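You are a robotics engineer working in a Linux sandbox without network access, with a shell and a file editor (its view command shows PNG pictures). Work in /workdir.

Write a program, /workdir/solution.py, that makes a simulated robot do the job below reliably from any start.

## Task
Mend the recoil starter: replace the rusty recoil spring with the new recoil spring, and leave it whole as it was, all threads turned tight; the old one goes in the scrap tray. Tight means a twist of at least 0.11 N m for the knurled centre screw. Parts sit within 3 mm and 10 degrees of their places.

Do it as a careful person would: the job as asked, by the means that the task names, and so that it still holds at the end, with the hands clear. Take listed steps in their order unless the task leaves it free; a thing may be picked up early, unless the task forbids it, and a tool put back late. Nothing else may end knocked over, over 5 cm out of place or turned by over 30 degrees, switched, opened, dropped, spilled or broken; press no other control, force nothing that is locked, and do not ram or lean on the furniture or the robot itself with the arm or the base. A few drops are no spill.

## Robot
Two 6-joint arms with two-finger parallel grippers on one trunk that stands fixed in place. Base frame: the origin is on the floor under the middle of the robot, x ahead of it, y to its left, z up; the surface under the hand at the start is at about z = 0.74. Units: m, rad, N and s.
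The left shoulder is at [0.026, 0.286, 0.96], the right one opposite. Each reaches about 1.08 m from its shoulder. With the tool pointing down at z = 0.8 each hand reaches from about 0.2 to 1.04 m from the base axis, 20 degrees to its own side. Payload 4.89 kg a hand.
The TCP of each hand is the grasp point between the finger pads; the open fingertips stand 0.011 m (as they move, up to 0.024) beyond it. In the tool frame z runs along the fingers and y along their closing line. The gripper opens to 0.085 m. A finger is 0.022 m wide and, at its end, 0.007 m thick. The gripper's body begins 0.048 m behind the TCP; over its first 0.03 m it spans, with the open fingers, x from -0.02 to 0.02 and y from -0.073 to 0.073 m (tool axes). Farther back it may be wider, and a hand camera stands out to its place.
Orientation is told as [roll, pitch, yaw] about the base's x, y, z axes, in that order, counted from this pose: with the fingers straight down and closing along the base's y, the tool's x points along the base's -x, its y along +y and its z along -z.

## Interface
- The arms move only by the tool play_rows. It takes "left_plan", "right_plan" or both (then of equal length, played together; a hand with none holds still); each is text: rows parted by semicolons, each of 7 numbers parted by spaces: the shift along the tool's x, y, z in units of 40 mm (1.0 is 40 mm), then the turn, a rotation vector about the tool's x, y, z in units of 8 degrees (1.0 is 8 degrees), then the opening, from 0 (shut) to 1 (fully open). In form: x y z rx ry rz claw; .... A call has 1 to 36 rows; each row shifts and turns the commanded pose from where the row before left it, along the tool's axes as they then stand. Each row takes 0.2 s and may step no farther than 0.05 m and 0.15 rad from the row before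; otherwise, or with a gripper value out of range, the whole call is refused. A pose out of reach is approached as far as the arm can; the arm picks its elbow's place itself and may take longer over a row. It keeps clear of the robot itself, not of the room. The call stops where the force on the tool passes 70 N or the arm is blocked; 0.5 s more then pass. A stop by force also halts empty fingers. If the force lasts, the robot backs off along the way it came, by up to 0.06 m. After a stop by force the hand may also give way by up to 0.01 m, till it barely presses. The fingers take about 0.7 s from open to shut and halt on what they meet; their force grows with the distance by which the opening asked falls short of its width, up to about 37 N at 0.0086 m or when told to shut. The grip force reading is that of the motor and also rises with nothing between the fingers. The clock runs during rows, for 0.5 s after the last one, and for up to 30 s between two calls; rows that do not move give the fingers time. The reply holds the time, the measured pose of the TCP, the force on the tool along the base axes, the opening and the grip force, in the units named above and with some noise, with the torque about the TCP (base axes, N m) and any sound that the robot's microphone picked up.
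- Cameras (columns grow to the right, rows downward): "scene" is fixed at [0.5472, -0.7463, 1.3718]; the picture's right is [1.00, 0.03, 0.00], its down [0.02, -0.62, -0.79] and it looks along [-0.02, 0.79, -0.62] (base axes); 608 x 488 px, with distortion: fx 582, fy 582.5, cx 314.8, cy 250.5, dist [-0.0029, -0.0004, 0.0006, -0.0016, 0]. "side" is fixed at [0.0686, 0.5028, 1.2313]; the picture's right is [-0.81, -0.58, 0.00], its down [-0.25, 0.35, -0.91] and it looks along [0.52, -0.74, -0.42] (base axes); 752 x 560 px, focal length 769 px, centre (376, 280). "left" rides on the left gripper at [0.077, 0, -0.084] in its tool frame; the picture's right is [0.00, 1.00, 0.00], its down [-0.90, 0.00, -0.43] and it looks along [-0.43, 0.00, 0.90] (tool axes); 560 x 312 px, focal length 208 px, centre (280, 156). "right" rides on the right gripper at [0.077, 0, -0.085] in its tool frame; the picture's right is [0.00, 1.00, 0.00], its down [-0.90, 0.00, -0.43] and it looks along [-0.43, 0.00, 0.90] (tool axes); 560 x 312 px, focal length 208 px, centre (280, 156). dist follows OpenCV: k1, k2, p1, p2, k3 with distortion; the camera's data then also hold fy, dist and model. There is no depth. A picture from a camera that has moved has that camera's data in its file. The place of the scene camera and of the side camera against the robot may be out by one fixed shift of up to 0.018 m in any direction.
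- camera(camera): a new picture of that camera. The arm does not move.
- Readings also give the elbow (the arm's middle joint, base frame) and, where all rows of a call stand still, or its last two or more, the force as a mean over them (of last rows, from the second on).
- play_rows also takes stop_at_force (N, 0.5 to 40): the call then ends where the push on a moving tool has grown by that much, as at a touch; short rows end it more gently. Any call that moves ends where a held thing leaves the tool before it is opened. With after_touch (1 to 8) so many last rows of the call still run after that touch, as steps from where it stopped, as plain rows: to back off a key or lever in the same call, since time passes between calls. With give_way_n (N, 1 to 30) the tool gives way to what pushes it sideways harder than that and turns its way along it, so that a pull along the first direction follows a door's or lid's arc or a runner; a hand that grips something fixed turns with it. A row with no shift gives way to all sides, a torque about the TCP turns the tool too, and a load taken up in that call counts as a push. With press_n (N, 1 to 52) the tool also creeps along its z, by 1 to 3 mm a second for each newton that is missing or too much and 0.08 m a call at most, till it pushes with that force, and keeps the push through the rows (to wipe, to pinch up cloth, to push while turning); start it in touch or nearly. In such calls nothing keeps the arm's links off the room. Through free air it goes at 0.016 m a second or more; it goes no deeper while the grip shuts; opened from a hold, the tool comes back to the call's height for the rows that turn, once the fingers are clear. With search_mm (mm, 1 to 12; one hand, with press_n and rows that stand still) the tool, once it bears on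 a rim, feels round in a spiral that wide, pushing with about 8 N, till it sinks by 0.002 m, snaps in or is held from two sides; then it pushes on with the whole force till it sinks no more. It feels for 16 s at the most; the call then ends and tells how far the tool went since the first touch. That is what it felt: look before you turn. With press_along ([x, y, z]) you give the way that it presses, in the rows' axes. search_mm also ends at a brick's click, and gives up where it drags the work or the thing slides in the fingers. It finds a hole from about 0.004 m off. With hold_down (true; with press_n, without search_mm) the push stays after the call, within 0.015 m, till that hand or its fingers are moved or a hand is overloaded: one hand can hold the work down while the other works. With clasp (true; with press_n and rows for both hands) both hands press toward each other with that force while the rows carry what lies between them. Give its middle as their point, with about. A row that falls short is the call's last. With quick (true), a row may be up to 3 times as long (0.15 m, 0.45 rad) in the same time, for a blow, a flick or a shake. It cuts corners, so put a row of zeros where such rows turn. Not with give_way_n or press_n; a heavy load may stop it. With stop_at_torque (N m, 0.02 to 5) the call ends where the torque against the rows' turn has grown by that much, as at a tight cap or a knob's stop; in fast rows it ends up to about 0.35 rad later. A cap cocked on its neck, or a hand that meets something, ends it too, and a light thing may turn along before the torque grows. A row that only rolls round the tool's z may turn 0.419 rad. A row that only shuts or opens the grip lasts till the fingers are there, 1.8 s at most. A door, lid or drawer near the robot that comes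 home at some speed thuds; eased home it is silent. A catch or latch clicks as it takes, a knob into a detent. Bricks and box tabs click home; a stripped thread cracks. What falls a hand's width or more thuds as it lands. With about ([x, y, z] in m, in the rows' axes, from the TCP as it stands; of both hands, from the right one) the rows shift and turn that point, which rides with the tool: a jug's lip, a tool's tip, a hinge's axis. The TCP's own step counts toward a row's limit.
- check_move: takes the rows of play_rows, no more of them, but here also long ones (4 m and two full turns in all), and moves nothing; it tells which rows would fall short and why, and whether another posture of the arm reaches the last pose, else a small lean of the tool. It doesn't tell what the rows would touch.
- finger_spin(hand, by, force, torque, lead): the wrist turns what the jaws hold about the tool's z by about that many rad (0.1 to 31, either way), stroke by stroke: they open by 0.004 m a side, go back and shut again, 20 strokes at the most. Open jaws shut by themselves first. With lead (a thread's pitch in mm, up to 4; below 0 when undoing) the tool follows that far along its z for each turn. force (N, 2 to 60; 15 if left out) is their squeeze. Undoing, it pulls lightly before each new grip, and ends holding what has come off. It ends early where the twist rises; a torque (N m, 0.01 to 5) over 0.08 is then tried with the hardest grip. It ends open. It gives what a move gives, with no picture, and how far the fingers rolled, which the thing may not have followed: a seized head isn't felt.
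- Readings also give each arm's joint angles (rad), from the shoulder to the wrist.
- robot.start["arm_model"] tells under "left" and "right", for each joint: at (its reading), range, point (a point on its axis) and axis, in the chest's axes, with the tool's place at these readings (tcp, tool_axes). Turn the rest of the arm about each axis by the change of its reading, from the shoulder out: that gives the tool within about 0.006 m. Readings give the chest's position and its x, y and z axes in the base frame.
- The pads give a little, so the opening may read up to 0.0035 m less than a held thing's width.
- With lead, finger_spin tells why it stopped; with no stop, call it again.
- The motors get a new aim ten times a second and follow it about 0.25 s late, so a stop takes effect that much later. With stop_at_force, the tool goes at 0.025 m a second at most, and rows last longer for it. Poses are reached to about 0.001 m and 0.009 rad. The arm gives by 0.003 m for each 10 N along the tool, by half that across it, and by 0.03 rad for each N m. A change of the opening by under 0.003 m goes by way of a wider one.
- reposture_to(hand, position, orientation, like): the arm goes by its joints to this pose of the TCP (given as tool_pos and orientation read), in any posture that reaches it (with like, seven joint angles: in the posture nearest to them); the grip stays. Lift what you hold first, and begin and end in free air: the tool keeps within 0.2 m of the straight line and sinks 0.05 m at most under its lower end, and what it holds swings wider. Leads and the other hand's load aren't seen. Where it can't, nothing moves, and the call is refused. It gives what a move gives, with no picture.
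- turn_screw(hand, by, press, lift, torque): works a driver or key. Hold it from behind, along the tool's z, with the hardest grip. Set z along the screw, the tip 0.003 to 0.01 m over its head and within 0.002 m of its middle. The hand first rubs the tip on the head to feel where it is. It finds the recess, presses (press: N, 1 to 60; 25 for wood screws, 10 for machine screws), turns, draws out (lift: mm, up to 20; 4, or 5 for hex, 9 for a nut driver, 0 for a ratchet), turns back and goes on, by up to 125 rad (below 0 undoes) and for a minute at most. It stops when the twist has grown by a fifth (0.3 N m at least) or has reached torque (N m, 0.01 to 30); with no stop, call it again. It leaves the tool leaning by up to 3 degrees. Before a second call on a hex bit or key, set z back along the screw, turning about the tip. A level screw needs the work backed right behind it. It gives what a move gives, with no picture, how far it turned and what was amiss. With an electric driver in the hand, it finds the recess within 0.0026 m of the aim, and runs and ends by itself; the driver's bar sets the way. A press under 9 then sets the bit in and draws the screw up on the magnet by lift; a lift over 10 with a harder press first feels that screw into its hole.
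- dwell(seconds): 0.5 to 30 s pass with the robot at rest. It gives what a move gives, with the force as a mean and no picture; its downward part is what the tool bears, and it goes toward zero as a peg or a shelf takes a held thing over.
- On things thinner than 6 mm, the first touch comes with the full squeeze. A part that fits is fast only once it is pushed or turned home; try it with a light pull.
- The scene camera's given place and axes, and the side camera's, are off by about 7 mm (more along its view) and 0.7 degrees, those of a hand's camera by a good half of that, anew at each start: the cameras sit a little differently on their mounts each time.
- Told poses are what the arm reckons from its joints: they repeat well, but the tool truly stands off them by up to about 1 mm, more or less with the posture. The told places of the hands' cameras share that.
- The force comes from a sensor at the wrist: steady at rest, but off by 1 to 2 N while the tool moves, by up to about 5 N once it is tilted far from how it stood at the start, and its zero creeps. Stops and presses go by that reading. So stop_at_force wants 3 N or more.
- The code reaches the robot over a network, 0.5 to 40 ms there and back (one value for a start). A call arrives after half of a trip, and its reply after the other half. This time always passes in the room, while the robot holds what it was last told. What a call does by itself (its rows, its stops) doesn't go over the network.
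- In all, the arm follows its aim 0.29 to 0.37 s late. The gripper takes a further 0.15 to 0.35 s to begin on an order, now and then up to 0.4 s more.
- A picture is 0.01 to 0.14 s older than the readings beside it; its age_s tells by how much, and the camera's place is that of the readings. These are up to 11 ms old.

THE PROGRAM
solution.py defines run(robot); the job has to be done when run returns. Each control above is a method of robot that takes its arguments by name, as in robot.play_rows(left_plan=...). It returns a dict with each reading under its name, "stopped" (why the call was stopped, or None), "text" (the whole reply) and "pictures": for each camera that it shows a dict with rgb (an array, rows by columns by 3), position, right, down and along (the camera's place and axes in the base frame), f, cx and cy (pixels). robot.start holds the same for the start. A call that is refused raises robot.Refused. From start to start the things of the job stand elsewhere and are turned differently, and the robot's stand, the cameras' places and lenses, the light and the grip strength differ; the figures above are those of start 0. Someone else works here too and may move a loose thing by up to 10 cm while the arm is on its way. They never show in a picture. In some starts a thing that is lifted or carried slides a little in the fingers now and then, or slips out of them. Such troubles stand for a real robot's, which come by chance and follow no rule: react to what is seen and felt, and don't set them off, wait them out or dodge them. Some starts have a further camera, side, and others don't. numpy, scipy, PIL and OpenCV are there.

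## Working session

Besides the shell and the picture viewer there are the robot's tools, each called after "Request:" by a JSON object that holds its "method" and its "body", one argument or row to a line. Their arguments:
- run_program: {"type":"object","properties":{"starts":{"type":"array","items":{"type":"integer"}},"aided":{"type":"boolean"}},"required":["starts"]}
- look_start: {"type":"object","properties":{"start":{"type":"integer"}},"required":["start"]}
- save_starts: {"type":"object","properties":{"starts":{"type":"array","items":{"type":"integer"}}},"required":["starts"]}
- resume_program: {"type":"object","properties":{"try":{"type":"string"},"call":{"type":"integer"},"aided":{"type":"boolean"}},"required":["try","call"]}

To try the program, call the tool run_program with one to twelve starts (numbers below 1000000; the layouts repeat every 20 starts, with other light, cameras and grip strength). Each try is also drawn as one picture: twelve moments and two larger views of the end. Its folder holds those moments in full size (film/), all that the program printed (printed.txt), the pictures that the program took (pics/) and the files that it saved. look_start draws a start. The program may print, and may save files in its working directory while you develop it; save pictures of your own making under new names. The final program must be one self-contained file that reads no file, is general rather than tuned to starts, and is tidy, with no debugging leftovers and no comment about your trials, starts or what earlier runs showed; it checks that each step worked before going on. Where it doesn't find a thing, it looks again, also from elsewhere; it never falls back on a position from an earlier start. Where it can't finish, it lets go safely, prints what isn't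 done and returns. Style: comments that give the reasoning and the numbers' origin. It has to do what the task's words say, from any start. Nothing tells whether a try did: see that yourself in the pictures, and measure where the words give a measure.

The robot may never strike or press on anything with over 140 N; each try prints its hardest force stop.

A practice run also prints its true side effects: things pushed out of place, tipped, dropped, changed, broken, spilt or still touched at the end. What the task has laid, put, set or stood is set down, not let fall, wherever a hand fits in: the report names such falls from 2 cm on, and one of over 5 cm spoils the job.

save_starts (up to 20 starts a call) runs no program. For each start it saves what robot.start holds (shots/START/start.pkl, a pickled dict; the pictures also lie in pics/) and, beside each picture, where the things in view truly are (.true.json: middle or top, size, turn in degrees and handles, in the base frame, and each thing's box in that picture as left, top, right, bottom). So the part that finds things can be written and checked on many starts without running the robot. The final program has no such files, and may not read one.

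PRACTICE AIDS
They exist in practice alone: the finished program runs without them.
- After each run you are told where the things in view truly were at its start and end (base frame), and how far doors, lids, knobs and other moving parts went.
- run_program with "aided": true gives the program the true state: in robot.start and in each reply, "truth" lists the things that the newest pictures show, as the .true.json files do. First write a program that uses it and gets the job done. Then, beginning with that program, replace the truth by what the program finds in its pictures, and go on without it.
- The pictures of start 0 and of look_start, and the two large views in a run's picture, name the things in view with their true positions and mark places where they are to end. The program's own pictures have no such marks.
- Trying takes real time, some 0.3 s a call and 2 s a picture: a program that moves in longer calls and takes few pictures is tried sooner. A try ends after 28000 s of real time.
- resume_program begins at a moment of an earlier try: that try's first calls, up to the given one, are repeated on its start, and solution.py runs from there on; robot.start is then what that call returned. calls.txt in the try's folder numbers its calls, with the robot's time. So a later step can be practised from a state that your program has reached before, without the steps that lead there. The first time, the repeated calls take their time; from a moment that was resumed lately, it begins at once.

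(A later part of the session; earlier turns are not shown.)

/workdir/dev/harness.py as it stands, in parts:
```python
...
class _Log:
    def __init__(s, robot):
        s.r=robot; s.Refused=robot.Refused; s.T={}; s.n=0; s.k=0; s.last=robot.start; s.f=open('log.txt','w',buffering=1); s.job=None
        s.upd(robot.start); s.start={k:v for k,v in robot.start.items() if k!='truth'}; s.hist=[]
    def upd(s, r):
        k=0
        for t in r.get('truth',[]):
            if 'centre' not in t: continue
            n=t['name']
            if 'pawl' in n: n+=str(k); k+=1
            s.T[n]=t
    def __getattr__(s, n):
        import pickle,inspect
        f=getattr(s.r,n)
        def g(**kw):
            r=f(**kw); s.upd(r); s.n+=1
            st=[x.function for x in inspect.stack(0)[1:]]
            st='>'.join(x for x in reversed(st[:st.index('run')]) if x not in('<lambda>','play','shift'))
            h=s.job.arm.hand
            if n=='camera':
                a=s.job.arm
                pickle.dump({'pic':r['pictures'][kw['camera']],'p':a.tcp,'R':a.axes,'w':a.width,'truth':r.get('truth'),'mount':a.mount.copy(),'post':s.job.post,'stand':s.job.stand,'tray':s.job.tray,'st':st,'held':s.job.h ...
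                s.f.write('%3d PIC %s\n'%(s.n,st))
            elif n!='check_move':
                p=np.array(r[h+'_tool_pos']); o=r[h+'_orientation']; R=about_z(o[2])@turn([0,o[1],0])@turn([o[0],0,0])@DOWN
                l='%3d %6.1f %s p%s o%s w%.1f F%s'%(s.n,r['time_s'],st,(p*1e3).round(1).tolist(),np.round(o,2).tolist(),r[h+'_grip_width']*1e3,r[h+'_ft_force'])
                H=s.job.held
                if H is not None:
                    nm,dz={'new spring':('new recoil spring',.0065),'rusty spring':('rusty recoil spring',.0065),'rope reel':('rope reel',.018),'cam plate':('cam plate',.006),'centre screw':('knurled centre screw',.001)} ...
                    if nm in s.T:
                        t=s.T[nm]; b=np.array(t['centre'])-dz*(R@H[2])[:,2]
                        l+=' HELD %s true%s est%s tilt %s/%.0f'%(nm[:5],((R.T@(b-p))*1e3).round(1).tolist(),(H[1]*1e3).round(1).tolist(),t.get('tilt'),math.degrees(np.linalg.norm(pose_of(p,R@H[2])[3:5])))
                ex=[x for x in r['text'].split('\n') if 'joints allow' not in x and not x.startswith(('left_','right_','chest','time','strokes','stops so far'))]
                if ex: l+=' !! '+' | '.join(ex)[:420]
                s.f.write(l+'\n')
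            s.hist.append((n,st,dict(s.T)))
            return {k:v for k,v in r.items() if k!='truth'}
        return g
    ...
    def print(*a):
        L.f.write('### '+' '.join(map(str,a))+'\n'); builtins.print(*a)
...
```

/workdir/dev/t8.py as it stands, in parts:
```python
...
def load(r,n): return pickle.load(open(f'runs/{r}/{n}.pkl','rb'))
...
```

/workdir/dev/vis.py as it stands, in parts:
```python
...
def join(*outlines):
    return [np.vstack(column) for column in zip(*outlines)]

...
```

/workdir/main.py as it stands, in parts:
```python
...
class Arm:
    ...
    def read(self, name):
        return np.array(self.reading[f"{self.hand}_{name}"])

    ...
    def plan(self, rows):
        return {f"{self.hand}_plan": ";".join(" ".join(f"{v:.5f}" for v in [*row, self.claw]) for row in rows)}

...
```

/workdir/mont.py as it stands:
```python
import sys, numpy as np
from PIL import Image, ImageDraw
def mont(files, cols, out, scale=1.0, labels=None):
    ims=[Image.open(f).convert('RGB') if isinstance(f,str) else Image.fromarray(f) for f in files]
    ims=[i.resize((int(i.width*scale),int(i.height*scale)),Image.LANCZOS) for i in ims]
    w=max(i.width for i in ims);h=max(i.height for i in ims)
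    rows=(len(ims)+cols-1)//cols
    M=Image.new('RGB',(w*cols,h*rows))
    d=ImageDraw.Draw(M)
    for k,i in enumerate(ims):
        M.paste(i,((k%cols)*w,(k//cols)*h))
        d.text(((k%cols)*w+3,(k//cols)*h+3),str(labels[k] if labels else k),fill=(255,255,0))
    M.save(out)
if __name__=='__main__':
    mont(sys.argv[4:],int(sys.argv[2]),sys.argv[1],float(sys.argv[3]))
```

```bash
cd /workdir && python3 - <<'E'
h=open('dev/harness.py').read()
h=h.replace("""            r=f(**kw); s.upd(r); s.n+=1
            st=[x.function for x in inspect.stack(0)[1:]]
            st='>'.join(x for x in reversed(st[:st.index('run')]) if x not in('<lambda>','play','shift'))
            h=s.job.arm.hand
""","""            st=[x.function for x in inspect.stack(0)[1:]]
            st='>'.join(x for x in reversed(st[:st.index('run')]) if x not in('<lambda>','play','shift'))
            h=s.job.arm.hand
            r=s.inject(n,kw,st,h) or f(**kw); s.upd(r); s.n+=1
""")
h=h.replace("    def __getattr__(s, n):","""    def inject(s,n,kw,st,h):
        import random
        H=s.job.held
        if n!='play_rows' or H is None or H[0].name not in MODE.get('drop',()): return
        top=st.split('>')[0]
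        if 'press_n' in kw or h+'_plan' not in kw or not st.endswith('move'): return
        key=(H[0].name,top)
        if top not in ('into_stand','onto_bench','into_tray','onto_post','screw_home'): return
        if key not in s.plan:
            s.plan[key]=[random.choices(['lift','carry','lower'],MODE.get('phases',(3,5,2)))[0] if random.random()<MODE.get('p',1) else None for _ in range(MODE.get('times',1))]
        if not s.plan[key]: return
        ph='lift' if 'lift>' in st else 'lower' if ('lower>' in st or 'settle>' in st) else 'carry' if 'carry>' in st else None
        rows=kw[h+'_plan'].split(';')
        if ph is None or ph!=s.plan[key][0] or len(rows)<6: return
        s.plan[key].pop(0)
        k=random.randrange(0,len(rows)-4)
        op='%.4f'%((H[0].width+0.005)/0.085)
        rows=rows[:k]+[' '.join(x.split()[:6]+[op]) for x in rows[k:k+4]]
        r=s.r.play_rows(**{**kw,h+'_plan':';'.join(rows)})
        s.r.dwell(seconds=1.5)
        r=s.r.play_rows(**{h+'_plan':'0 0 0 0 0 0 0'}); s.n+=2; s.upd(r)
        r['stopped']='the held thing left the tool'
        nm={'new spring':'new recoil spring','rusty spring':'rusty recoil spring','centre screw':'knurled centre screw'}.get(H[0].name,H[0].name)
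        names=[nm]+([x for x in s.T if 'pawl' in x or 'coil'==x[-4:]] if nm=='rope reel' else [])
        seen={t['name'] for t in r.get('truth',[])}
        s.f.write('### DROP call %d %s %s %s %d/%d: '%(s.n,H[0].name,top,ph,k,len(kw[h+'_plan'].split(';'))-2)+'; '.join('%s%s z%.0f tilt %s yaw %s'%('' if x.rstrip('01') in seen else '?',((np.array(s.T[x]['centre'][:2])-s.job.post)*1e3).round().tolist(),s.T[x]['centre'][2]*1e3,s.T[x].get('tilt'),s.T[x].get('yaw')) for x in names if x in s.T)+'\\n')
        return r
    def __getattr__(s, n):""")
h=h.replace("s.job=None\n","s.job=None; s.plan={}\n")
open('dev/harness.py','w').write(h)
E
cat > mk.sh <<'E'
#!/bin/sh
(cat /workdir/main.py; echo; echo "MODE=dict($1)"; cat /workdir/dev/harness.py) > /workdir/solution.py && python3 -m py_compile /workdir/solution.py
E
./mk.sh "drop=('cam plate','rope reel','rusty spring','new spring')"; python3 - <<'E'
import pickle,numpy as np
H=pickle.load(open('/workdir/runs/024_start16/hist.pkl','rb'))
last=None
for i,(n,st,T) in enumerate(H):
    y=T['rope reel']['yaw']
    if y!=last: print(i+1,st,y); last=y
E
grep -B3 -A2 feel_for runs/024_start{5,14,16,19}/log.txt | cut -c1-420
```

```text
1 survey>move_to_height>move -90.0
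174 onto_post>insert>carry>move -89.0
179 onto_post>insert>lower>move_to_height>move -84.0
runs/024_start5/log.txt-193  513.8 onto_post>insert>settle>move p[510.4, 20.1, 853.6] o[-0.0, 0.0, -0.0] w26.1 F[0.7, 0.4, -1.0] HELD cam p true[0.3, -0.0, 29.6] est[0.2, 0.6, 29.1] tilt 0/0
runs/024_start5/log.txt-194  515.1 onto_post>insert>settle>move p[511.4, 19.3, 854.1] o[-0.0, 0.0, -0.0] w26.1 F[0.5, 0.4, -0.6] HELD cam p true[0.3, -0.2, 29.1] est[0.2, 0.6, 29.1] tilt 0/0
runs/024_start5/log.txt-195  516.2 onto_post>insert>lower>move_to_height>move p[511.3, 19.4, 849.4] o[-0.0, 0.0, -0.0] w26.1 F[0.2, 0.6, 0.3] HELD cam p true[0.2, -0.3, 29.4] est[0.2, 0.6, 29.1] tilt 2/0 !! stopped in row 3 (left hand): the force on the tool changed by as much as was asked; the commanded pose now lies on the row's line, as far along as the tool got
runs/024_start5/log.txt:196  523.6 onto_post>insert>feel_for_hole p[509.0, 20.2, 838.3] o[0.0, -0.01, 0.0] w26.1 F[1.1, 1.4, 0.6] HELD cam p true[0.3, -0.2, 29.3] est[0.2, 0.6, 29.1] tilt 1/1 !! the left tool went since the first touch: [-0.0017, 0.0001, -0.0001] | stopped in row 4 (left hand): it sank and bears again, or is held from two sides; the commanded pose is now the measured one
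runs/024_start5/log.txt-197  524.7 onto_post>insert>lower>move_to_height>move p[509.2, 20.2, 838.2] o[0.0, -0.01, 0.0] w26.1 F[1.3, 0.4, 0.0] HELD cam p true[0.5, -0.2, 29.2] est[0.2, 0.6, 29.1] tilt 0/1 !! stopped in row 3 (left hand): the force on the tool changed by as much as was asked; the commanded pose now lies on the row's line, as far along as the tool got
runs/024_start5/log.txt-198  525.9 onto_post>release>grip p[509.2, 20.2, 838.2] o[0.0, -0.01, 0.0] w39.9 F[0.8, 0.4, 0.2] HELD cam p true[0.5, -0.2, 29.2] est[0.2, 0.6, 29.1] tilt 0/1
--
runs/024_start14/log.txt-208 PIC onto_post>insert>carry>measure_held>look
runs/024_start14/log.txt-209  549.1 onto_post>insert>settle>move p[560.1, 20.3, 852.7] o[0.0, 0.0, 0.0] w25.9 F[0.5, 0.2, 0.1] HELD cam p true[0.0, 0.6, 28.7] est[0.0, -0.0, 28.5] tilt 0/0
runs/024_start14/log.txt-210  550.3 onto_post>insert>lower>move_to_height>move p[559.8, 20.4, 848.2] o[0.0, 0.0, 0.0] w25.9 F[0.6, 0.9, -0.3] HELD cam p true[-0.3, 0.5, 28.2] est[0.0, -0.0, 28.5] tilt 0/0 !! stopped in row 3 (left hand): the force on the tool changed by as much as was asked; the commanded pose now lies on the row's line, as far along as the tool got
runs/024_start14/log.txt:211  557.3 onto_post>insert>feel_for_hole p[559.3, 18.9, 837.5] o[0.01, -0.01, -0.01] w25.9 F[1.4, 1.4, 0.9] HELD cam p true[-0.6, -0.2, 28.5] est[0.0, -0.0, 28.5] tilt 1/1 !! the left tool went since the first touch: [-0.0006, -0.0013, 0.0001] | stopped in row 4 (left hand): it sank and bears again, or is held from two sides; the commanded pose is now the measured one
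runs/024_start14/log.txt-212  558.4 onto_post>insert>lower>move_to_height>move p[559.3, 19.0, 837.5] o[0.01, -0.01, -0.01] w25.9 F[0.5, 1.2, 1.2] HELD cam p true[-0.6, -0.3, 28.5] est[0.0, -0.0, 28.5] tilt 1/1 !! stopped in row 3 (left hand): the force on the tool changed by as much as was asked; the commanded pose now lies on the row's line, as far along as the tool got
runs/024_start14/log.txt-213  559.7 onto_post>release>grip p[559.3, 19.0, 837.5] o[0.01, -0.01, -0.01] w40.0 F[0.2, 0.8, 0.1] HELD cam p true[-0.6, 0.7, 28.5] est[0.0, -0.0, 28.5] tilt 0/1
--
runs/024_start16/log.txt-201  511.6 onto_post>insert>settle>move p[559.5, 69.6, 854.1] o[0.0, 0.0, -0.0] w26.1 F[0.4, -0.2, 0.2] HELD cam p true[-0.5, 0.4, 29.1] est[0.0, 0.3, 29.3] tilt 0/0
runs/024_start16/log.txt-202  512.8 onto_post>insert>settle>move p[560.8, 69.7, 853.8] o[0.0, 0.0, 0.0] w26.1 F[0.0, -0.9, 0.2] HELD cam p true[-0.2, 0.3, 28.8] est[0.0, 0.3, 29.3] tilt 0/0
runs/024_start16/log.txt-203  514.0 onto_post>insert>lower>move_to_height>move p[560.4, 69.4, 849.4] o[0.0, 0.0, 0.0] w26.1 F[0.1, -1.0, 0.2] HELD cam p true[-0.6, 0.6, 29.4] est[0.0, 0.3, 29.3] tilt 2/0 !! stopped in row 3 (left hand): the force on the tool changed by as much as was asked; the commanded pose now lies on the row's line, as far along as the tool got
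runs/024_start16/log.txt:204  516.7 onto_post>insert>feel_for_hole p[560.3, 69.6, 838.5] o[-0.0, -0.0, -0.0] w26.1 F[-0.1, -1.3, 1.1] HELD cam p true[-0.6, 0.4, 29.5] est[0.0, 0.3, 29.3] tilt 2/0 !! the left tool went since the first touch: [-0.0003, 0.0001, -0.0106] | stopped in row 4 (left hand): it sank and bears again, or is held from two sides; the commanded pose is now the measured one
runs/024_start16/log.txt-205  517.8 onto_post>insert>lower>move_to_height>move p[560.3, 69.6, 838.4] o[-0.0, -0.0, -0.0] w26.1 F[-0.2, -0.7, 1.5] HELD cam p true[-0.6, 0.4, 29.4] est[0.0, 0.3, 29.3] tilt 2/0 !! stopped in row 3 (left hand): the force on the tool changed by as much as was asked; the commanded pose now lies on the row's line, as far along as the tool got
runs/024_start16/log.txt-206  519.0 onto_post>release>grip p[560.3, 69.6, 838.5] o[-0.0, -0.0, -0.0] w40.2 F[0.5, -0.8, 0.8] HELD cam p true[-0.6, 0.4, 29.5] est[0.0, 0.3, 29.3] tilt 0/0
--
runs/024_start19/log.txt-161 PIC onto_post>insert>carry>measure_held>look
runs/024_start19/log.txt-162  436.5 onto_post>insert>settle>move p[510.3, 171.3, 864.1] o[0.0, 0.0, -1.57] w56.0 F[-0.4, 0.6, -0.9] HELD rope  true[-0.3, -0.4, 39.1] est[-0.1, -0.3, 38.9] tilt 0/0
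runs/024_start19/log.txt-163  437.6 onto_post>insert>lower>move_to_height>move p[509.9, 171.4, 857.9] o[0.0, 0.0, -1.57] w56.0 F[-0.7, 0.3, -1.3] HELD rope  true[-0.4, 0.1, 38.9] est[-0.1, -0.3, 38.9] tilt 1/0 !! stopped in row 3 (left hand): the force on the tool changed by as much as was asked; the commanded pose now lies on the row's line, as far along as the tool got
runs/024_start19/log.txt:164  446.8 onto_post>insert>feel_for_hole p[509.8, 170.0, 806.0] o[0.0, 0.0, -1.57] w56.0 F[0.2, 0.7, 0.7] HELD rope  true[-0.1, 0.1, 39.0] est[-0.1, -0.3, 38.9] tilt 0/0 !! the left tool went since the first touch: [-0.0006, -0.0008, 0.0] | stopped in row 4 (left hand): it sank and bears again, or is held from two sides; the commanded pose is now the measured one
runs/024_start19/log.txt-165  447.8 onto_post>insert>lower>move_to_height>move p[509.9, 169.9, 805.9] o[0.0, 0.0, -1.57] w56.0 F[0.2, 0.3, 0.9] HELD rope  true[-0.0, 0.0, 38.9] est[-0.1, -0.3, 38.9] tilt 0/0 !! stopped in row 3 (left hand): the force on the tool changed by as much as was asked; the commanded pose now lies on the row's line, as far along as the tool got
runs/024_start19/log.txt-166  449.0 onto_post>release>grip p[509.8, 170.0, 805.9] o[0.0, 0.0, -1.57] w70.0 F[-0.1, 0.4, -0.6] HELD rope  true[-0.1, 0.1, 38.9] est[-0.1, -0.3, 38.9] tilt 0/0
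```

Request:
{"method": "run_program", "body": {
  "starts": [20,21,23,24,27,28],
  "aided": true
}}

```text
start 20: the program ran to its end; ended at 751 s after 348 calls; force stops 0; side effects: none; picture: runs/025_start20/film.png
truly, at the start (base frame, m): new recoil spring middle [0.454, 0.042, 0.747], turned -13.0 degrees; rope reel middle [0.61, 0.02, 0.785], turned -90.0 degrees; yellow starter pawl middle [0.61, 0.002, 0.8], turned -90.0 degrees; yellow starter pawl middle [0.61, 0.039, 0.8], turned 90.0 degrees; cam plate middle [0.61, 0.02, 0.815], turned -90.0 degrees; knurled centre screw middle [0.61, 0.02, 0.823], turned -90.0 degrees; scrap tray top [0.57, -0.285, 0.744], turned 90.0 degrees; scrap tray middle [0.57, -0.285, 0.754], turned -90.0 degrees; bronze pivot bush middle [0.64, -0.62, 0.757], turned -90.0 degrees; rubber damper middle [0.698, -0.62, 0.756], turned -90.0 degrees
truly, at the end (base frame, m): new recoil spring middle [0.454, 0.042, 0.747], turned -13.0 degrees; rope reel middle [0.518, -0.057, 0.767], turned -96.0 degrees; yellow starter pawl middle [0.513, -0.076, 0.783], turned -104.0 degrees; yellow starter pawl middle [0.517, -0.039, 0.783], turned 85.0 degrees; friction coil middle [0.414, -0.099, 0.748], turned -86.0 degrees; cam plate middle [0.571, 0.205, 0.746], turned -90.0 degrees; knurled centre screw middle [0.6, -0.145, 0.763], turned -117.0 degrees; rusty recoil spring middle [0.61, 0.02, 0.761], turned -90.0 degrees; scrap tray top [0.57, -0.285, 0.744], turned 90.0 degrees; starter leaflet middle [0.849, -0.084, 0.873], turned -77.0 degrees; scrap tray middle [0.57, -0.285, 0.754], turned -90.0 degrees; bronze pivot bush middle [0.64, -0.62, 0.757], turned -90.0 degrees
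Trying again: the cam plate is not in the fingers.
Trying again: the held thing left the tool.
Trying again: the rope reel does not show clearly.
Trying again: the rope reel does not show clearly.
Trying again: the rope reel does not show clearly.
Trying again: the rope reel does not show clearly.
Trying again: the rope reel does not show clearly.
Trying again: the rope reel does not show clearly.
Trying again: the rope reel does not show clearly.
Stopped: the rope reel could not be put in its place. Not done: take the reel off; put the rusty spring in the scrap tray; fit the new spring; put the reel back; put the cam plate back; put the screw back and turn it tight.

start 21: the program ran to its end; ended at 1116 s after 583 calls; force stops 0; side effects: none; picture: runs/025_start21/film.png
truly, at the start (base frame, m): new recoil spring middle [0.64, -0.095, 0.747], turned -176.0 degrees; rope reel middle [0.71, 0.12, 0.785], turned -90.0 degrees; yellow starter pawl middle [0.71, 0.102, 0.8], turned -90.0 degrees; yellow starter pawl middle [0.71, 0.138, 0.8], turned 90.0 degrees; friction coil middle [0.71, 0.12, 0.801], turned -90.0 degrees; cam plate middle [0.71, 0.12, 0.815], turned -90.0 degrees; knurled centre screw middle [0.71, 0.12, 0.823], turned -90.0 degrees; scrap tray top [0.506, -0.076, 0.744], turned -88.0 degrees; scrap tray middle [0.506, -0.076, 0.754], turned 92.0 degrees; starter leaflet middle [0.935, 0.215, 0.873], turned -77.0 degrees
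truly, at the end (base frame, m): new recoil spring middle [0.64, -0.095, 0.747], turned -176.0 degrees; rope reel middle [0.539, 0.224, 0.758], turned -90.0 degrees; yellow starter pawl middle [0.54, 0.206, 0.773], turned -89.0 degrees; yellow starter pawl middle [0.539, 0.242, 0.773], turned 91.0 degrees; friction coil middle [0.539, 0.224, 0.774], turned -89.0 degrees; cam plate middle [0.645, 0.304, 0.746], turned -90.0 degrees; knurled centre screw middle [0.699, -0.045, 0.763], turned -30.0 degrees; rusty recoil spring middle [0.546, -0.049, 0.77], turned -178.0 degrees; scrap tray top [0.506, -0.076, 0.744], turned -88.0 degrees
Trying again: the cam plate is not in the fingers.
Trying again: the rope reel is not in the fingers.
Trying again: the held thing left the tool.
Trying again: the rusty spring does not show clearly.
Trying again: the rusty spring does not show clearly.
Trying again: the rusty spring does not show clearly.
Trying again: the rusty spring does not show clearly.
Trying again: the rusty spring does not show clearly.
Trying again: the rusty spring does not show clearly.
Trying again: the rusty spring does not show clearly.
Stopped: the rusty spring could not be put in its place. Not done: put the rusty spring in the scrap tray; fit the new spring; put the reel back; put the cam plate back; put the screw back and turn it tight.

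start 23: the program ran to its end; ended at 728 s after 379 calls; force stops 0; side effects: none; picture: runs/025_start23/film.png
truly, at the start (base frame, m): new recoil spring middle [0.389, -0.006, 0.747], turned 168.0 degrees; rope reel middle [0.56, 0.17, 0.785], turned -90.0 degrees; yellow starter pawl middle [0.56, 0.152, 0.8], turned -90.0 degrees; yellow starter pawl middle [0.56, 0.188, 0.8], turned 90.0 degrees; cam plate middle [0.56, 0.17, 0.815], turned -90.0 degrees; knurled centre screw middle [0.56, 0.17, 0.823], turned -90.0 degrees; scrap tray top [0.52, -0.135, 0.744], turned 90.0 degrees; scrap tray middle [0.52, -0.135, 0.754], turned -90.0 degrees
truly, at the end (base frame, m): new recoil spring middle [0.389, -0.006, 0.747], turned 168.0 degrees; rope reel middle [0.533, 0.184, 0.807], turned -104.0 degrees; yellow starter pawl middle [0.515, 0.171, 0.817], turned -103.0 degrees; yellow starter pawl middle [0.523, 0.206, 0.807], turned 76.0 degrees; friction coil middle [0.382, 0.246, 0.75], turned -58.0 degrees; cam plate middle [0.471, 0.354, 0.746], turned -90.0 degrees; knurled centre screw middle [0.55, 0.005, 0.763], turned 82.0 degrees; rusty recoil spring middle [0.56, 0.17, 0.761], turned -90.0 degrees; scrap tray top [0.52, -0.135, 0.744], turned 90.0 degrees; bronze pivot bush middle [0.59, -0.52, 0.757], turned -90.0 degrees; bronze pivot bush middle [0.59, -0.47, 0.757], turned -90.0 degrees; rubber damper middle [0.648, -0.52, 0.756], turned -90.0 degrees; rubber damper middle [0.648, -0.47, 0.756], turned -90.0 degrees
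Trying again: the cam plate is not in the fingers.
Trying again: the held thing left the tool.
Trying again: the rope reel does not show clearly.
Trying again: the rope reel does not show clearly.
Trying again: the rope reel does not show clearly.
Trying again: the rope reel does not show clearly.
Trying again: the rope reel does not show clearly.
Trying again: the rope reel does not show clearly.
Trying again: the rope reel does not show clearly.
Stopped: the rope reel could not be put in its place. Not done: take the reel off; put the rusty spring in the scrap tray; fit the new spring; put the reel back; put the cam plate back; put the screw back and turn it tight.

start 24: the program ran to its end; ended at 644 s after 325 calls; force stops 0; side effects: none; picture: runs/025_start24/film.png
truly, at the start (base frame, m): new recoil spring middle [0.375, 0.118, 0.747], turned 137.0 degrees; rope reel middle [0.51, 0.12, 0.785], turned -90.0 degrees; yellow starter pawl middle [0.51, 0.102, 0.8], turned -90.0 degrees; yellow starter pawl middle [0.51, 0.138, 0.8], turned 90.0 degrees; cam plate middle [0.51, 0.12, 0.815], turned -90.0 degrees; knurled centre screw middle [0.51, 0.12, 0.823], turned -90.0 degrees; scrap tray top [0.47, -0.185, 0.744], turned 90.0 degrees; scrap tray middle [0.47, -0.185, 0.754], turned -90.0 degrees; starter leaflet middle [0.784, 0.071, 0.873], turned -99.0 degrees
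truly, at the end (base frame, m): new recoil spring middle [0.375, 0.118, 0.747], turned 137.0 degrees; rope reel middle [0.411, 0.041, 0.766], turned -91.0 degrees; yellow starter pawl middle [0.408, 0.021, 0.78], turned -92.0 degrees; yellow starter pawl middle [0.408, 0.058, 0.782], turned 90.0 degrees; friction coil middle [0.354, 0.032, 0.75], turned -76.0 degrees; cam plate middle [0.435, 0.304, 0.746], turned -90.0 degrees; knurled centre screw middle [0.5, -0.045, 0.763], turned 81.0 degrees; rusty recoil spring middle [0.51, 0.12, 0.761], turned -90.0 degrees; scrap tray top [0.47, -0.185, 0.744], turned 90.0 degrees; bronze pivot bush middle [0.54, -0.57, 0.757], turned -90.0 degrees; bronze pivot bush middle [0.54, -0.52, 0.757], turned -90.0 degrees; rubber damper middle [0.598, -0.57, 0.756], turned -90.0 degrees; rubber damper middle [0.598, -0.52, 0.756], turned -90.0 degrees; scrap tray middle [0.47, -0.185, 0.754], turned -90.0 degrees; needle bearing middle [0.656, -0.67, 0.773], turned -90.0 degrees; blue retaining cap middle [0.656, -0.57, 0.754], turned -90.0 degrees
Trying again: the cam plate is not in the fingers.
Trying again: the held thing left the tool.
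Trying again: the rope reel does not show clearly.
Trying again: the rope reel does not show clearly.
Trying again: the rope reel does not show clearly.
Trying again: the rope reel does not show clearly.
Trying again: the rope reel does not show clearly.
Trying again: the rope reel does not show clearly.
Trying again: the rope reel does not show clearly.
Stopped: the rope reel could not be put in its place. Not done: take the reel off; put the rusty spring in the scrap tray; fit the new spring; put the reel back; put the cam plate back; put the screw back and turn it tight.

start 27: the program ran to its end; ended at 672 s after 340 calls; force stops 0; side effects: rs coil on the floor; picture: runs/025_start27/film.png
truly, at the start (base frame, m): new recoil spring middle [0.473, 0.163, 0.747], turned -139.0 degrees; rope reel middle [0.66, 0.17, 0.785], turned -90.0 degrees; yellow starter pawl middle [0.66, 0.152, 0.8], turned -90.0 degrees; yellow starter pawl middle [0.66, 0.188, 0.8], turned 90.0 degrees; cam plate middle [0.66, 0.17, 0.815], turned -90.0 degrees; knurled centre screw middle [0.66, 0.17, 0.823], turned -90.0 degrees; scrap tray top [0.62, -0.135, 0.744], turned 90.0 degrees; scrap tray middle [0.62, -0.135, 0.754], turned -90.0 degrees
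truly, at the end (base frame, m): new recoil spring middle [0.473, 0.163, 0.747], turned -139.0 degrees; rope reel middle [0.577, 0.097, 0.778], turned -87.0 degrees; yellow starter pawl middle [0.559, 0.069, 0.779], turned 138.0 degrees; yellow starter pawl middle [0.571, 0.11, 0.797], turned 94.0 degrees; cam plate middle [0.58, 0.355, 0.746], turned -90.0 degrees; knurled centre screw middle [0.65, 0.005, 0.763], turned -167.0 degrees; rusty recoil spring middle [0.66, 0.17, 0.761], turned -90.0 degrees; scrap tray top [0.62, -0.135, 0.744], turned 90.0 degrees; scrap tray middle [0.62, -0.135, 0.754], turned -90.0 degrees
Trying again: something is in the way.
Trying again: the cam plate is not in the fingers.
Trying again: the held thing left the tool.
Trying again: the rope reel does not show clearly.
Trying again: the rope reel does not show clearly.
Trying again: the rope reel does not show clearly.
Trying again: the rope reel does not show clearly.
Trying again: the rope reel does not show clearly.
Trying again: the rope reel does not show clearly.
Trying again: the rope reel does not show clearly.
Stopped: the rope reel could not be put in its place. Not done: take the reel off; put the rusty spring in the scrap tray; fit the new spring; put the reel back; put the cam plate back; put the screw back and turn it tight.

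start 28: the program ran to its end; ended at 589 s after 292 calls; force stops 0; side effects: none; picture: runs/025_start28/film.png
truly, at the start (base frame, m): new recoil spring middle [0.344, 0.135, 0.747], turned 15.0 degrees; rope reel middle [0.51, 0.22, 0.785], turned -90.0 degrees; yellow starter pawl middle [0.51, 0.202, 0.8], turned -90.0 degrees; yellow starter pawl middle [0.51, 0.239, 0.8], turned 90.0 degrees; friction coil middle [0.51, 0.22, 0.801], turned -90.0 degrees; cam plate middle [0.51, 0.22, 0.815], turned -90.0 degrees; knurled centre screw middle [0.51, 0.22, 0.823], turned -90.0 degrees; scrap tray top [0.47, -0.085, 0.744], turned 90.0 degrees; scrap tray middle [0.47, -0.085, 0.754], turned -90.0 degrees; starter leaflet middle [0.764, 0.108, 0.873], turned -82.0 degrees
truly, at the end (base frame, m): new recoil spring middle [0.344, 0.135, 0.747], turned 15.0 degrees; rope reel middle [0.51, 0.22, 0.785], turned -90.0 degrees; yellow starter pawl middle [0.51, 0.202, 0.8], turned -90.0 degrees; yellow starter pawl middle [0.51, 0.239, 0.8], turned 90.0 degrees; friction coil middle [0.51, 0.22, 0.801], turned -90.0 degrees; cam plate middle [0.451, 0.34, 0.746], turned 152.0 degrees; knurled centre screw middle [0.5, 0.055, 0.763], turned 81.0 degrees; scrap tray top [0.47, -0.085, 0.744], turned 90.0 degrees; bronze pivot bush middle [0.54, -0.47, 0.757], turned -90.0 degrees; bronze pivot bush middle [0.54, -0.42, 0.757], turned -90.0 degrees; rubber damper middle [0.598, -0.47, 0.756], turned -90.0 degrees; needle bearing middle [0.656, -0.57, 0.773], turned -90.0 degrees; rubber damper middle [0.598, -0.42, 0.756], turned -90.0 degrees
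Trying again: the held thing left the tool.
Trying again: the cam plate does not show clearly.
Trying again: the cam plate does not show clearly.
Trying again: the cam plate does not show clearly.
Trying again: the cam plate does not show clearly.
Trying again: the cam plate does not show clearly.
Trying again: the cam plate does not show clearly.
Trying again: the cam plate does not show clearly.
Stopped: the cam plate could not be put in its place. Not done: take the cam plate off; take the reel off; put the rusty spring in the scrap tray; fit the new spring; put the reel back; put the cam plate back; put the screw back and turn it tight.
```

```bash
cd /workdir; grep -h DROP runs/025*/log.txt | cut -c1-330
```

```text
### DROP call 103 cam plate onto_bench lower 12/20: [-39.0, 185.0] z746 tilt 0 yaw -90.0
### DROP call 142 rope reel onto_bench carry 1/11: [-92.0, -77.0] z767 tilt 11 yaw -96.0; [-97.0, -96.0] z783 tilt 12 yaw -104.0; [-93.0, -59.0] z783 tilt 11 yaw 85.0; [-196.0, -119.0] z748 tilt 180 yaw -86.0
### DROP call 83 cam plate onto_bench lift 2/5: [-0.0, -0.0] z815 tilt 0 yaw -90.0
### DROP call 120 rope reel onto_bench lift 11/14: [-0.0, -0.0] z785 tilt 0 yaw -90.0; [1.0, -18.0] z800 tilt 0 yaw -88.0; [-0.0, 19.0] z800 tilt 0 yaw 91.0; [-0.0, -0.0] z801 tilt 0 yaw -89.0
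### DROP call 159 rusty spring into_tray carry 11/15: [-164.0, -169.0] z770 tilt 90 yaw -178.0
### DROP call 79 cam plate onto_bench lift 2/5: [-0.0, -0.0] z815 tilt 0 yaw -90.0
### DROP call 117 rope reel onto_bench carry 0/10: [-27.0, 14.0] z807 tilt 71 yaw -104.0; [-45.0, 1.0] z817 tilt 71 yaw -103.0; [-37.0, 36.0] z807 tilt 71 yaw 76.0; [-178.0, 76.0] z750 tilt 90 yaw -58.0
### DROP call 82 cam plate onto_bench lower 11/20: [-74.0, 185.0] z746 tilt 0 yaw -90.0
### DROP call 124 rope reel onto_bench carry 6/11: [-99.0, -79.0] z766 tilt 10 yaw -91.0; [-102.0, -99.0] z780 tilt 10 yaw -92.0; [-102.0, -62.0] z782 tilt 10 yaw 90.0; [-156.0, -88.0] z750 tilt 90 yaw -76.0
### DROP call 93 cam plate onto_bench lift 2/5: [1.0, 1.0] z815 tilt 0 yaw -90.0
### DROP call 134 rope reel onto_bench carry 4/11: [-82.0, -72.0] z778 tilt 26 yaw -87.0; [-100.0, -100.0] z779 tilt 32 yaw 138.0; [-88.0, -59.0] z797 tilt 26 yaw 94.0; [-643.0, -1139.0] z8 tilt 0 yaw -49.0
### DROP call 84 cam plate onto_bench carry 2/11: [-59.0, 120.0] z746 tilt 180 yaw 152.0
```

```bash
cd /workdir && python3 - <<'E'
import re,pickle
from mont import mont
ims=[];lab=[]
for d,after,n in [('024_start9',207,4),('025_start28',84,2),('025_start21',159,2),('025_start20',142,1),('025_start23',117,1),('025_start24',124,1),('025_start27',134,1)]:
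    k=0;seen=[]
    for l in open('runs/%s/log.txt'%d):
        m=re.match(r'\s*(\d+) PIC (\S+)',l)
        if m and int(m[1])>after and 'high' not in m[2]:
            D=pickle.load(open('runs/%s/c%03d.pkl'%(d,int(m[1])),'rb'))
            if any(abs(D['p']-q).max()<0.01 for q in seen): continue
            seen.append(D['p'])
            if len(seen)==1 and d!='024_start9': continue
            ims.append(D['pic']['rgb'][0:240,130:430]);lab.append(d+' '+m[1]);k+=1
            if k>=n:break
mont(ims,4,'m.png',1.6,lab)
E
```

```text
(no output)
```

View /workdir/m.png

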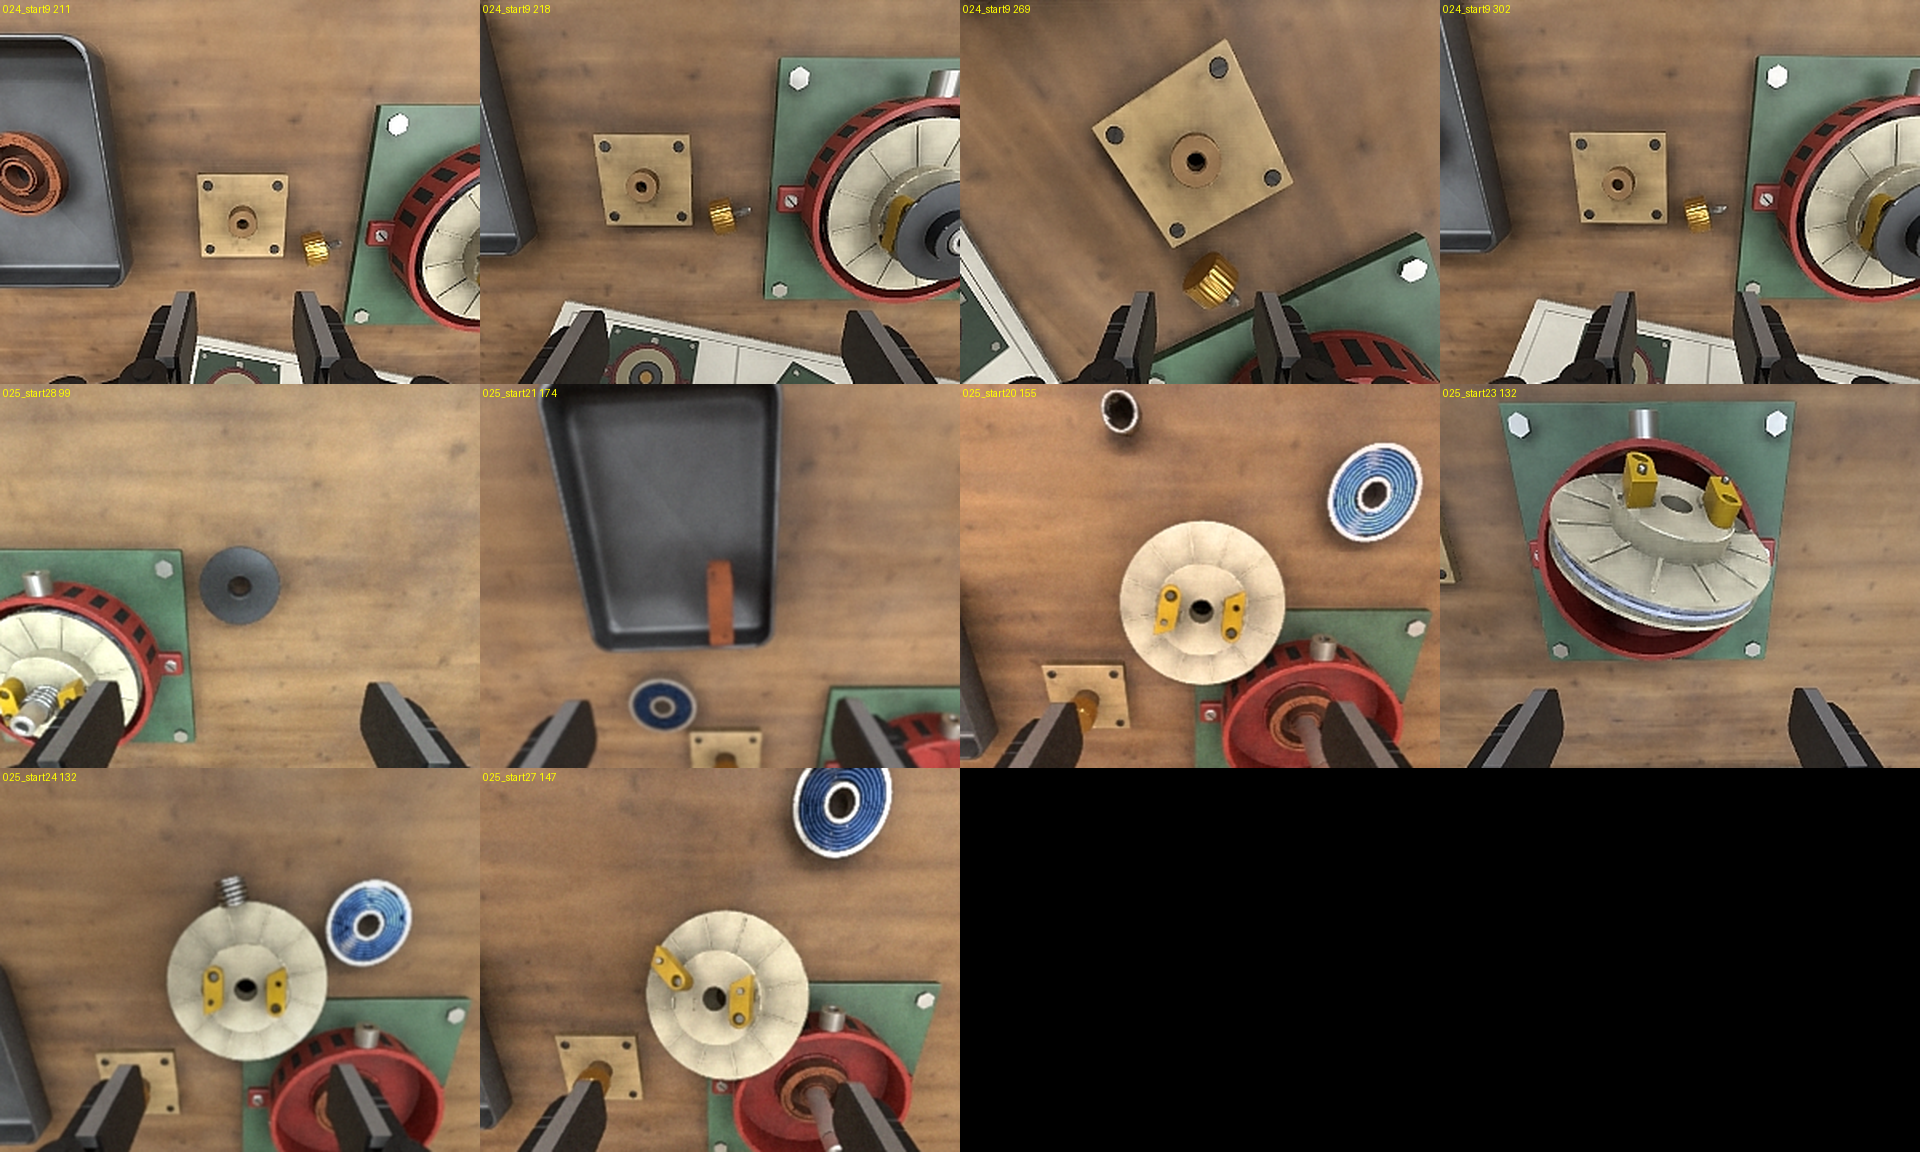

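```bash
cd /workdir && python3 - <<'E'
h=open('dev/harness.py').read()
h=h.replace("k=random.randrange(0,len(rows)-4)","k=random.randrange(0,min(len(rows)-4,MODE.get('kmax',99) if ph=='lift' else 99))")
h=h.replace("""        if top not in ('into_stand','onto_bench','into_tray','onto_post','screw_home'): return""","""        if top not in MODE.get('tops',('into_stand','onto_bench','into_tray','onto_post','screw_home')): return""")
h=h.replace("""'### DROP call %d %s %s %s %d/%d: '%(s.n,""","""'### DROP call %d z%.0f %s %s %s %d/%d: '%(s.n,r[h+'_tool_pos'][2]*1e3,""")
open('dev/harness.py','w').write(h)
E
./mk.sh "drop=('rope reel',),tops=('onto_post',),phases=(1,0,0),kmax=7,times=4"
python3 - <<'E'
import pickle,numpy as np
S=pickle.load(open('/workdir/shots/0/start.pkl','rb'))
m=S['arm_model']['left']
for k,v in m.items(): print(k,np.round(v,3).tolist())
H=pickle.load(open('/workdir/runs/024_start0/hist.pkl','rb'))
for k,v in H[110][2].items():
    if any(x in k for x in('coil','pawl','cam','reel','screw','spring')): print(v)
E
```

```text
at [0.249, 0.084, 0.0, 1.571, 1.654, 1.571, 0.248]
range [[-2.967, 2.967], [-1.658, 1.955], [0.0, 0.0], [0.035, 2.862], [-1.152, 4.765], [-2.967, 2.967], [-3.054, 3.054]]
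point [[0.06, 0.42, 0.0], [0.026, 0.286, 0.0], [0.026, 0.286, 0.0], [0.093, 0.404, 0.424], [0.471, 0.308, 0.391], [0.44, 0.185, 0.391], [0.537, 0.161, 0.291]]
axis [[0.0, 0.0, -1.0], [0.246, 0.969, 0.0], [0.0, 0.0, 0.0], [0.246, 0.969, 0.0], [-0.246, -0.969, 0.0], [0.969, -0.246, -0.0], [-0.0, -0.001, 1.0]]Traceback (most recent call last):
  File "<stdin>", line 4, in <module>
    return _wrapfunc(a, 'round', decimals=decimals, out=out)
    return _wrapit(obj, method, *args, **kwds)
    result = getattr(arr, method)(*args, **kwds)
numpy._core._exceptions._UFuncOutputCastingError: Cannot cast ufunc 'multiply' output from dtype('float64') to dtype('bool') with casting rule 'same_kind'
```

Request:
{"method": "run_program", "body": {
  "starts": [25,30,31],
  "aided": true
}}

```text
start 25: the program ran to its end; ended at 838 s after 313 calls; force stops 0; side effects: none; picture: runs/026_start25/film.png
truly, at the start (base frame, m): new recoil spring middle [0.314, -0.028, 0.747], turned -146.0 degrees; rope reel middle [0.51, 0.02, 0.785], turned -90.0 degrees; yellow starter pawl middle [0.51, 0.002, 0.8], turned -90.0 degrees; yellow starter pawl middle [0.51, 0.039, 0.8], turned 90.0 degrees; cam plate middle [0.51, 0.02, 0.815], turned -90.0 degrees; knurled centre screw middle [0.51, 0.02, 0.823], turned -90.0 degrees; scrap tray top [0.47, -0.285, 0.744], turned 90.0 degrees; scrap tray middle [0.47, -0.285, 0.754], turned -90.0 degrees; starter leaflet middle [0.797, -0.001, 0.873], turned -78.0 degrees; bronze pivot bush middle [0.54, -0.62, 0.757], turned -90.0 degrees; rubber damper middle [0.598, -0.62, 0.756], turned -90.0 degrees
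truly, at the end (base frame, m): new recoil spring middle [0.511, 0.02, 0.761], turned -145.0 degrees; rope reel middle [0.51, 0.02, 0.785], turned -90.0 degrees; yellow starter pawl middle [0.511, 0.001, 0.8], turned -91.0 degrees; cam plate middle [0.51, 0.021, 0.815], turned -90.0 degrees; knurled centre screw middle [0.51, 0.02, 0.823], turned 82.0 degrees; rusty recoil spring middle [0.469, -0.286, 0.75], turned -90.0 degrees; scrap tray top [0.47, -0.285, 0.744], turned 90.0 degrees; starter leaflet middle [0.797, -0.001, 0.873], turned -78.0 degrees; scrap tray middle [0.47, -0.285, 0.754], turned -90.0 degrees; bronze pivot bush middle [0.54, -0.62, 0.757], turned -90.0 degrees; bronze pivot bush middle [0.54, -0.67, 0.757], turned -90.0 degrees; rubber damper middle [0.598, -0.62, 0.756], turned -90.0 degrees; rubber damper middle [0.598, -0.67, 0.756], turned -90.0 degrees
Trying again: the rope reel is not in the fingers.
Trying again: the rope reel is not in the fingers.
Trying again: the rope reel is not in the fingers.
Trying again: the rope reel is not in the fingers.
The starter is mended, and the rusty spring is in the scrap tray.

start 30: the program ran to its end; ended at 891 s after 445 calls; force stops 0; side effects: none; picture: runs/026_start30/film.png
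truly, at the start (base frame, m): new recoil spring middle [0.504, 0.193, 0.747], turned 23.0 degrees; rope reel middle [0.66, 0.17, 0.785], turned -90.0 degrees; yellow starter pawl middle [0.66, 0.152, 0.8], turned -90.0 degrees; yellow starter pawl middle [0.66, 0.188, 0.8], turned 90.0 degrees; cam plate middle [0.66, 0.17, 0.815], turned -90.0 degrees; knurled centre screw middle [0.66, 0.17, 0.823], turned -90.0 degrees; scrap tray top [0.62, -0.135, 0.744], turned 90.0 degrees; scrap tray middle [0.62, -0.135, 0.754], turned -90.0 degrees; bronze pivot bush middle [0.69, -0.47, 0.757], turned -90.0 degrees
truly, at the end (base frame, m): new recoil spring middle [0.66, 0.171, 0.761], turned 16.0 degrees; rope reel middle [0.66, 0.17, 0.785], turned -93.0 degrees; yellow starter pawl middle [0.66, 0.152, 0.8], turned -92.0 degrees; yellow starter pawl middle [0.661, 0.188, 0.8], turned 85.0 degrees; friction coil middle [0.638, 0.171, 0.802], turned -92.0 degrees; cam plate middle [0.66, 0.17, 0.815], turned -90.0 degrees; knurled centre screw middle [0.65, 0.005, 0.763], turned 82.0 degrees; rusty recoil spring middle [0.62, -0.134, 0.75], turned -90.0 degrees; scrap tray top [0.62, -0.135, 0.744], turned 90.0 degrees; starter leaflet middle [0.974, 0.14, 0.873], turned -94.0 degrees; scrap tray middle [0.62, -0.135, 0.754], turned -90.0 degrees
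Trying again: the rope reel is not in the fingers.
Trying again: the rope reel is not in the fingers.
Trying again: the rope reel is not in the fingers.
Trying again: the rope reel is not in the fingers.
Trying again: the cam plate does not show where it was put.
Trying again: the cam plate does not show where it was put.
Trying again: the cam plate does not show where it was put.
Trying again: the cam plate does not show where it was put.
Trying again: the cam plate does not show where it was put.
Trying again: the cam plate does not show where it was put.
Trying again: the cam plate does not show where it was put.
Trying again: the cam plate does not show where it was put.
Stopped: the cam plate could not be put in its place. Not done: put the cam plate back; put the screw back and turn it tight.

start 31: the program ran to its end; ended at 923 s after 324 calls; force stops 0; side effects: none; picture: runs/026_start31/film.png
truly, at the start (base frame, m): new recoil spring middle [0.341, 0.043, 0.747], turned -96.0 degrees; rope reel middle [0.51, 0.12, 0.785], turned -90.0 degrees; yellow starter pawl middle [0.51, 0.102, 0.8], turned -90.0 degrees; yellow starter pawl middle [0.51, 0.138, 0.8], turned 90.0 degrees; friction coil middle [0.51, 0.12, 0.801], turned -90.0 degrees; cam plate middle [0.51, 0.12, 0.815], turned -90.0 degrees; knurled centre screw middle [0.51, 0.12, 0.823], turned -90.0 degrees; scrap tray top [0.47, -0.185, 0.744], turned 90.0 degrees; starter leaflet middle [0.778, 0.114, 0.873], turned -82.0 degrees; scrap tray middle [0.47, -0.185, 0.754], turned -90.0 degrees; starter grips carton middle [0.95, 0.45, 0.78], turned -83.0 degrees
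truly, at the end (base frame, m): new recoil spring middle [0.51, 0.12, 0.761], turned -96.0 degrees; rope reel middle [0.51, 0.12, 0.785], turned -90.0 degrees; yellow starter pawl middle [0.51, 0.102, 0.8], turned -90.0 degrees; yellow starter pawl middle [0.51, 0.139, 0.8], turned 88.0 degrees; friction coil middle [0.51, 0.12, 0.801], turned -90.0 degrees; cam plate middle [0.51, 0.12, 0.815], turned -90.0 degrees; knurled centre screw middle [0.51, 0.12, 0.823], turned 94.0 degrees; rusty recoil spring middle [0.471, -0.186, 0.75], turned -90.0 degrees; scrap tray top [0.47, -0.185, 0.744], turned 90.0 degrees; starter leaflet middle [0.778, 0.114, 0.873], turned -82.0 degrees; scrap tray middle [0.47, -0.185, 0.754], turned -90.0 degrees; bronze pivot bush middle [0.54, -0.57, 0.757], turned -90.0 degrees; bronze pivot bush middle [0.54, -0.52, 0.757], turned -90.0 degrees; rubber damper middle [0.598, -0.57, 0.756], turned -90.0 degrees; rubber damper middle [0.598, -0.52, 0.756], turned -90.0 degrees; needle bearing middle [0.656, -0.67, 0.773], turned -90.0 degrees
Trying again: the rope reel is not in the fingers.
Trying again: the rope reel is not in the fingers.
Trying again: the rope reel is not in the fingers.
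Trying again: the rope reel is not in the fingers.
The starter is mended, and the rusty spring is in the scrap tray.
```

```bash
cd /workdir; grep -h DROP runs/026*/log.txt | cut -c1-330
```

```text
### DROP call 178 z818 rope reel onto_post lift 4/19: [-174.0, 105.0] z758 tilt 0 yaw -90.0; [-174.0, 86.0] z773 tilt 0 yaw -90.0; [-175.0, 123.0] z773 tilt 0 yaw 90.0; [-174.0, 105.0] z774 tilt 0 yaw -90.0
### DROP call 196 z813 rope reel onto_post lift 3/19: [-175.0, 105.0] z758 tilt 0 yaw -90.0; [-175.0, 86.0] z773 tilt 0 yaw -90.0; [-175.0, 124.0] z773 tilt 0 yaw 90.0; [-175.0, 105.0] z774 tilt 0 yaw -90.0
### DROP call 212 z808 rope reel onto_post lift 2/19: [-174.0, 105.0] z758 tilt 0 yaw -90.0; [-174.0, 86.0] z773 tilt 0 yaw -90.0; [-174.0, 124.0] z773 tilt 0 yaw 90.0; [-174.0, 105.0] z774 tilt 0 yaw -90.0
### DROP call 232 z813 rope reel onto_post lift 3/19: [-175.0, 105.0] z758 tilt 0 yaw -90.0; [-174.0, 87.0] z773 tilt 0 yaw -91.0; [-175.0, 124.0] z773 tilt 0 yaw 90.0; [-175.0, 105.0] z774 tilt 0 yaw -90.0
### DROP call 179 z814 rope reel onto_post lift 3/19: [-164.0, -134.0] z758 tilt 0 yaw -90.0; [-164.0, -153.0] z773 tilt 0 yaw -92.0; [-164.0, -116.0] z773 tilt 0 yaw 90.0; [-164.0, -135.0] z774 tilt 0 yaw -90.0
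### DROP call 197 z813 rope reel onto_post lift 3/19: [-164.0, -134.0] z758 tilt 0 yaw -90.0; [-164.0, -153.0] z773 tilt 0 yaw -92.0; [-165.0, -116.0] z773 tilt 0 yaw 91.0; [-165.0, -135.0] z774 tilt 0 yaw -91.0
### DROP call 215 z808 rope reel onto_post lift 2/19: [-164.0, -134.0] z758 tilt 0 yaw -91.0; [-164.0, -153.0] z773 tilt 0 yaw -93.0; [-164.0, -116.0] z773 tilt 0 yaw 91.0; [-164.0, -135.0] z774 tilt 0 yaw -91.0
### DROP call 233 z818 rope reel onto_post lift 4/19: [-168.0, -133.0] z758 tilt 0 yaw -90.0; [-168.0, -151.0] z773 tilt 0 yaw -88.0; [-168.0, -114.0] z773 tilt 0 yaw 88.0; [-179.0, -133.0] z774 tilt 0 yaw -95.0
### DROP call 182 z819 rope reel onto_post lift 4/19: [-170.0, 106.0] z758 tilt 0 yaw -90.0; [-170.0, 87.0] z773 tilt 0 yaw -90.0; [-171.0, 124.0] z773 tilt 0 yaw 90.0; [-169.0, 106.0] z774 tilt 0 yaw -90.0
### DROP call 200 z803 rope reel onto_post lift 1/19: [-170.0, 106.0] z758 tilt 0 yaw -90.0; [-170.0, 87.0] z773 tilt 0 yaw -90.0; [-169.0, 124.0] z773 tilt 0 yaw 90.0; [-170.0, 106.0] z774 tilt 0 yaw -89.0
### DROP call 218 z828 rope reel onto_post lift 6/19: [-170.0, 106.0] z758 tilt 0 yaw -90.0; [-170.0, 87.0] z773 tilt 0 yaw -90.0; [-170.0, 125.0] z773 tilt 0 yaw 88.0; [-170.0, 106.0] z774 tilt 0 yaw -89.0
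### DROP call 236 z814 rope reel onto_post lift 3/19: [-170.0, 106.0] z758 tilt 0 yaw -90.0; [-170.0, 87.0] z773 tilt 0 yaw -90.0; [-170.0, 125.0] z773 tilt 0 yaw 87.0; [-170.0, 106.0] z774 tilt 0 yaw -90.0
```

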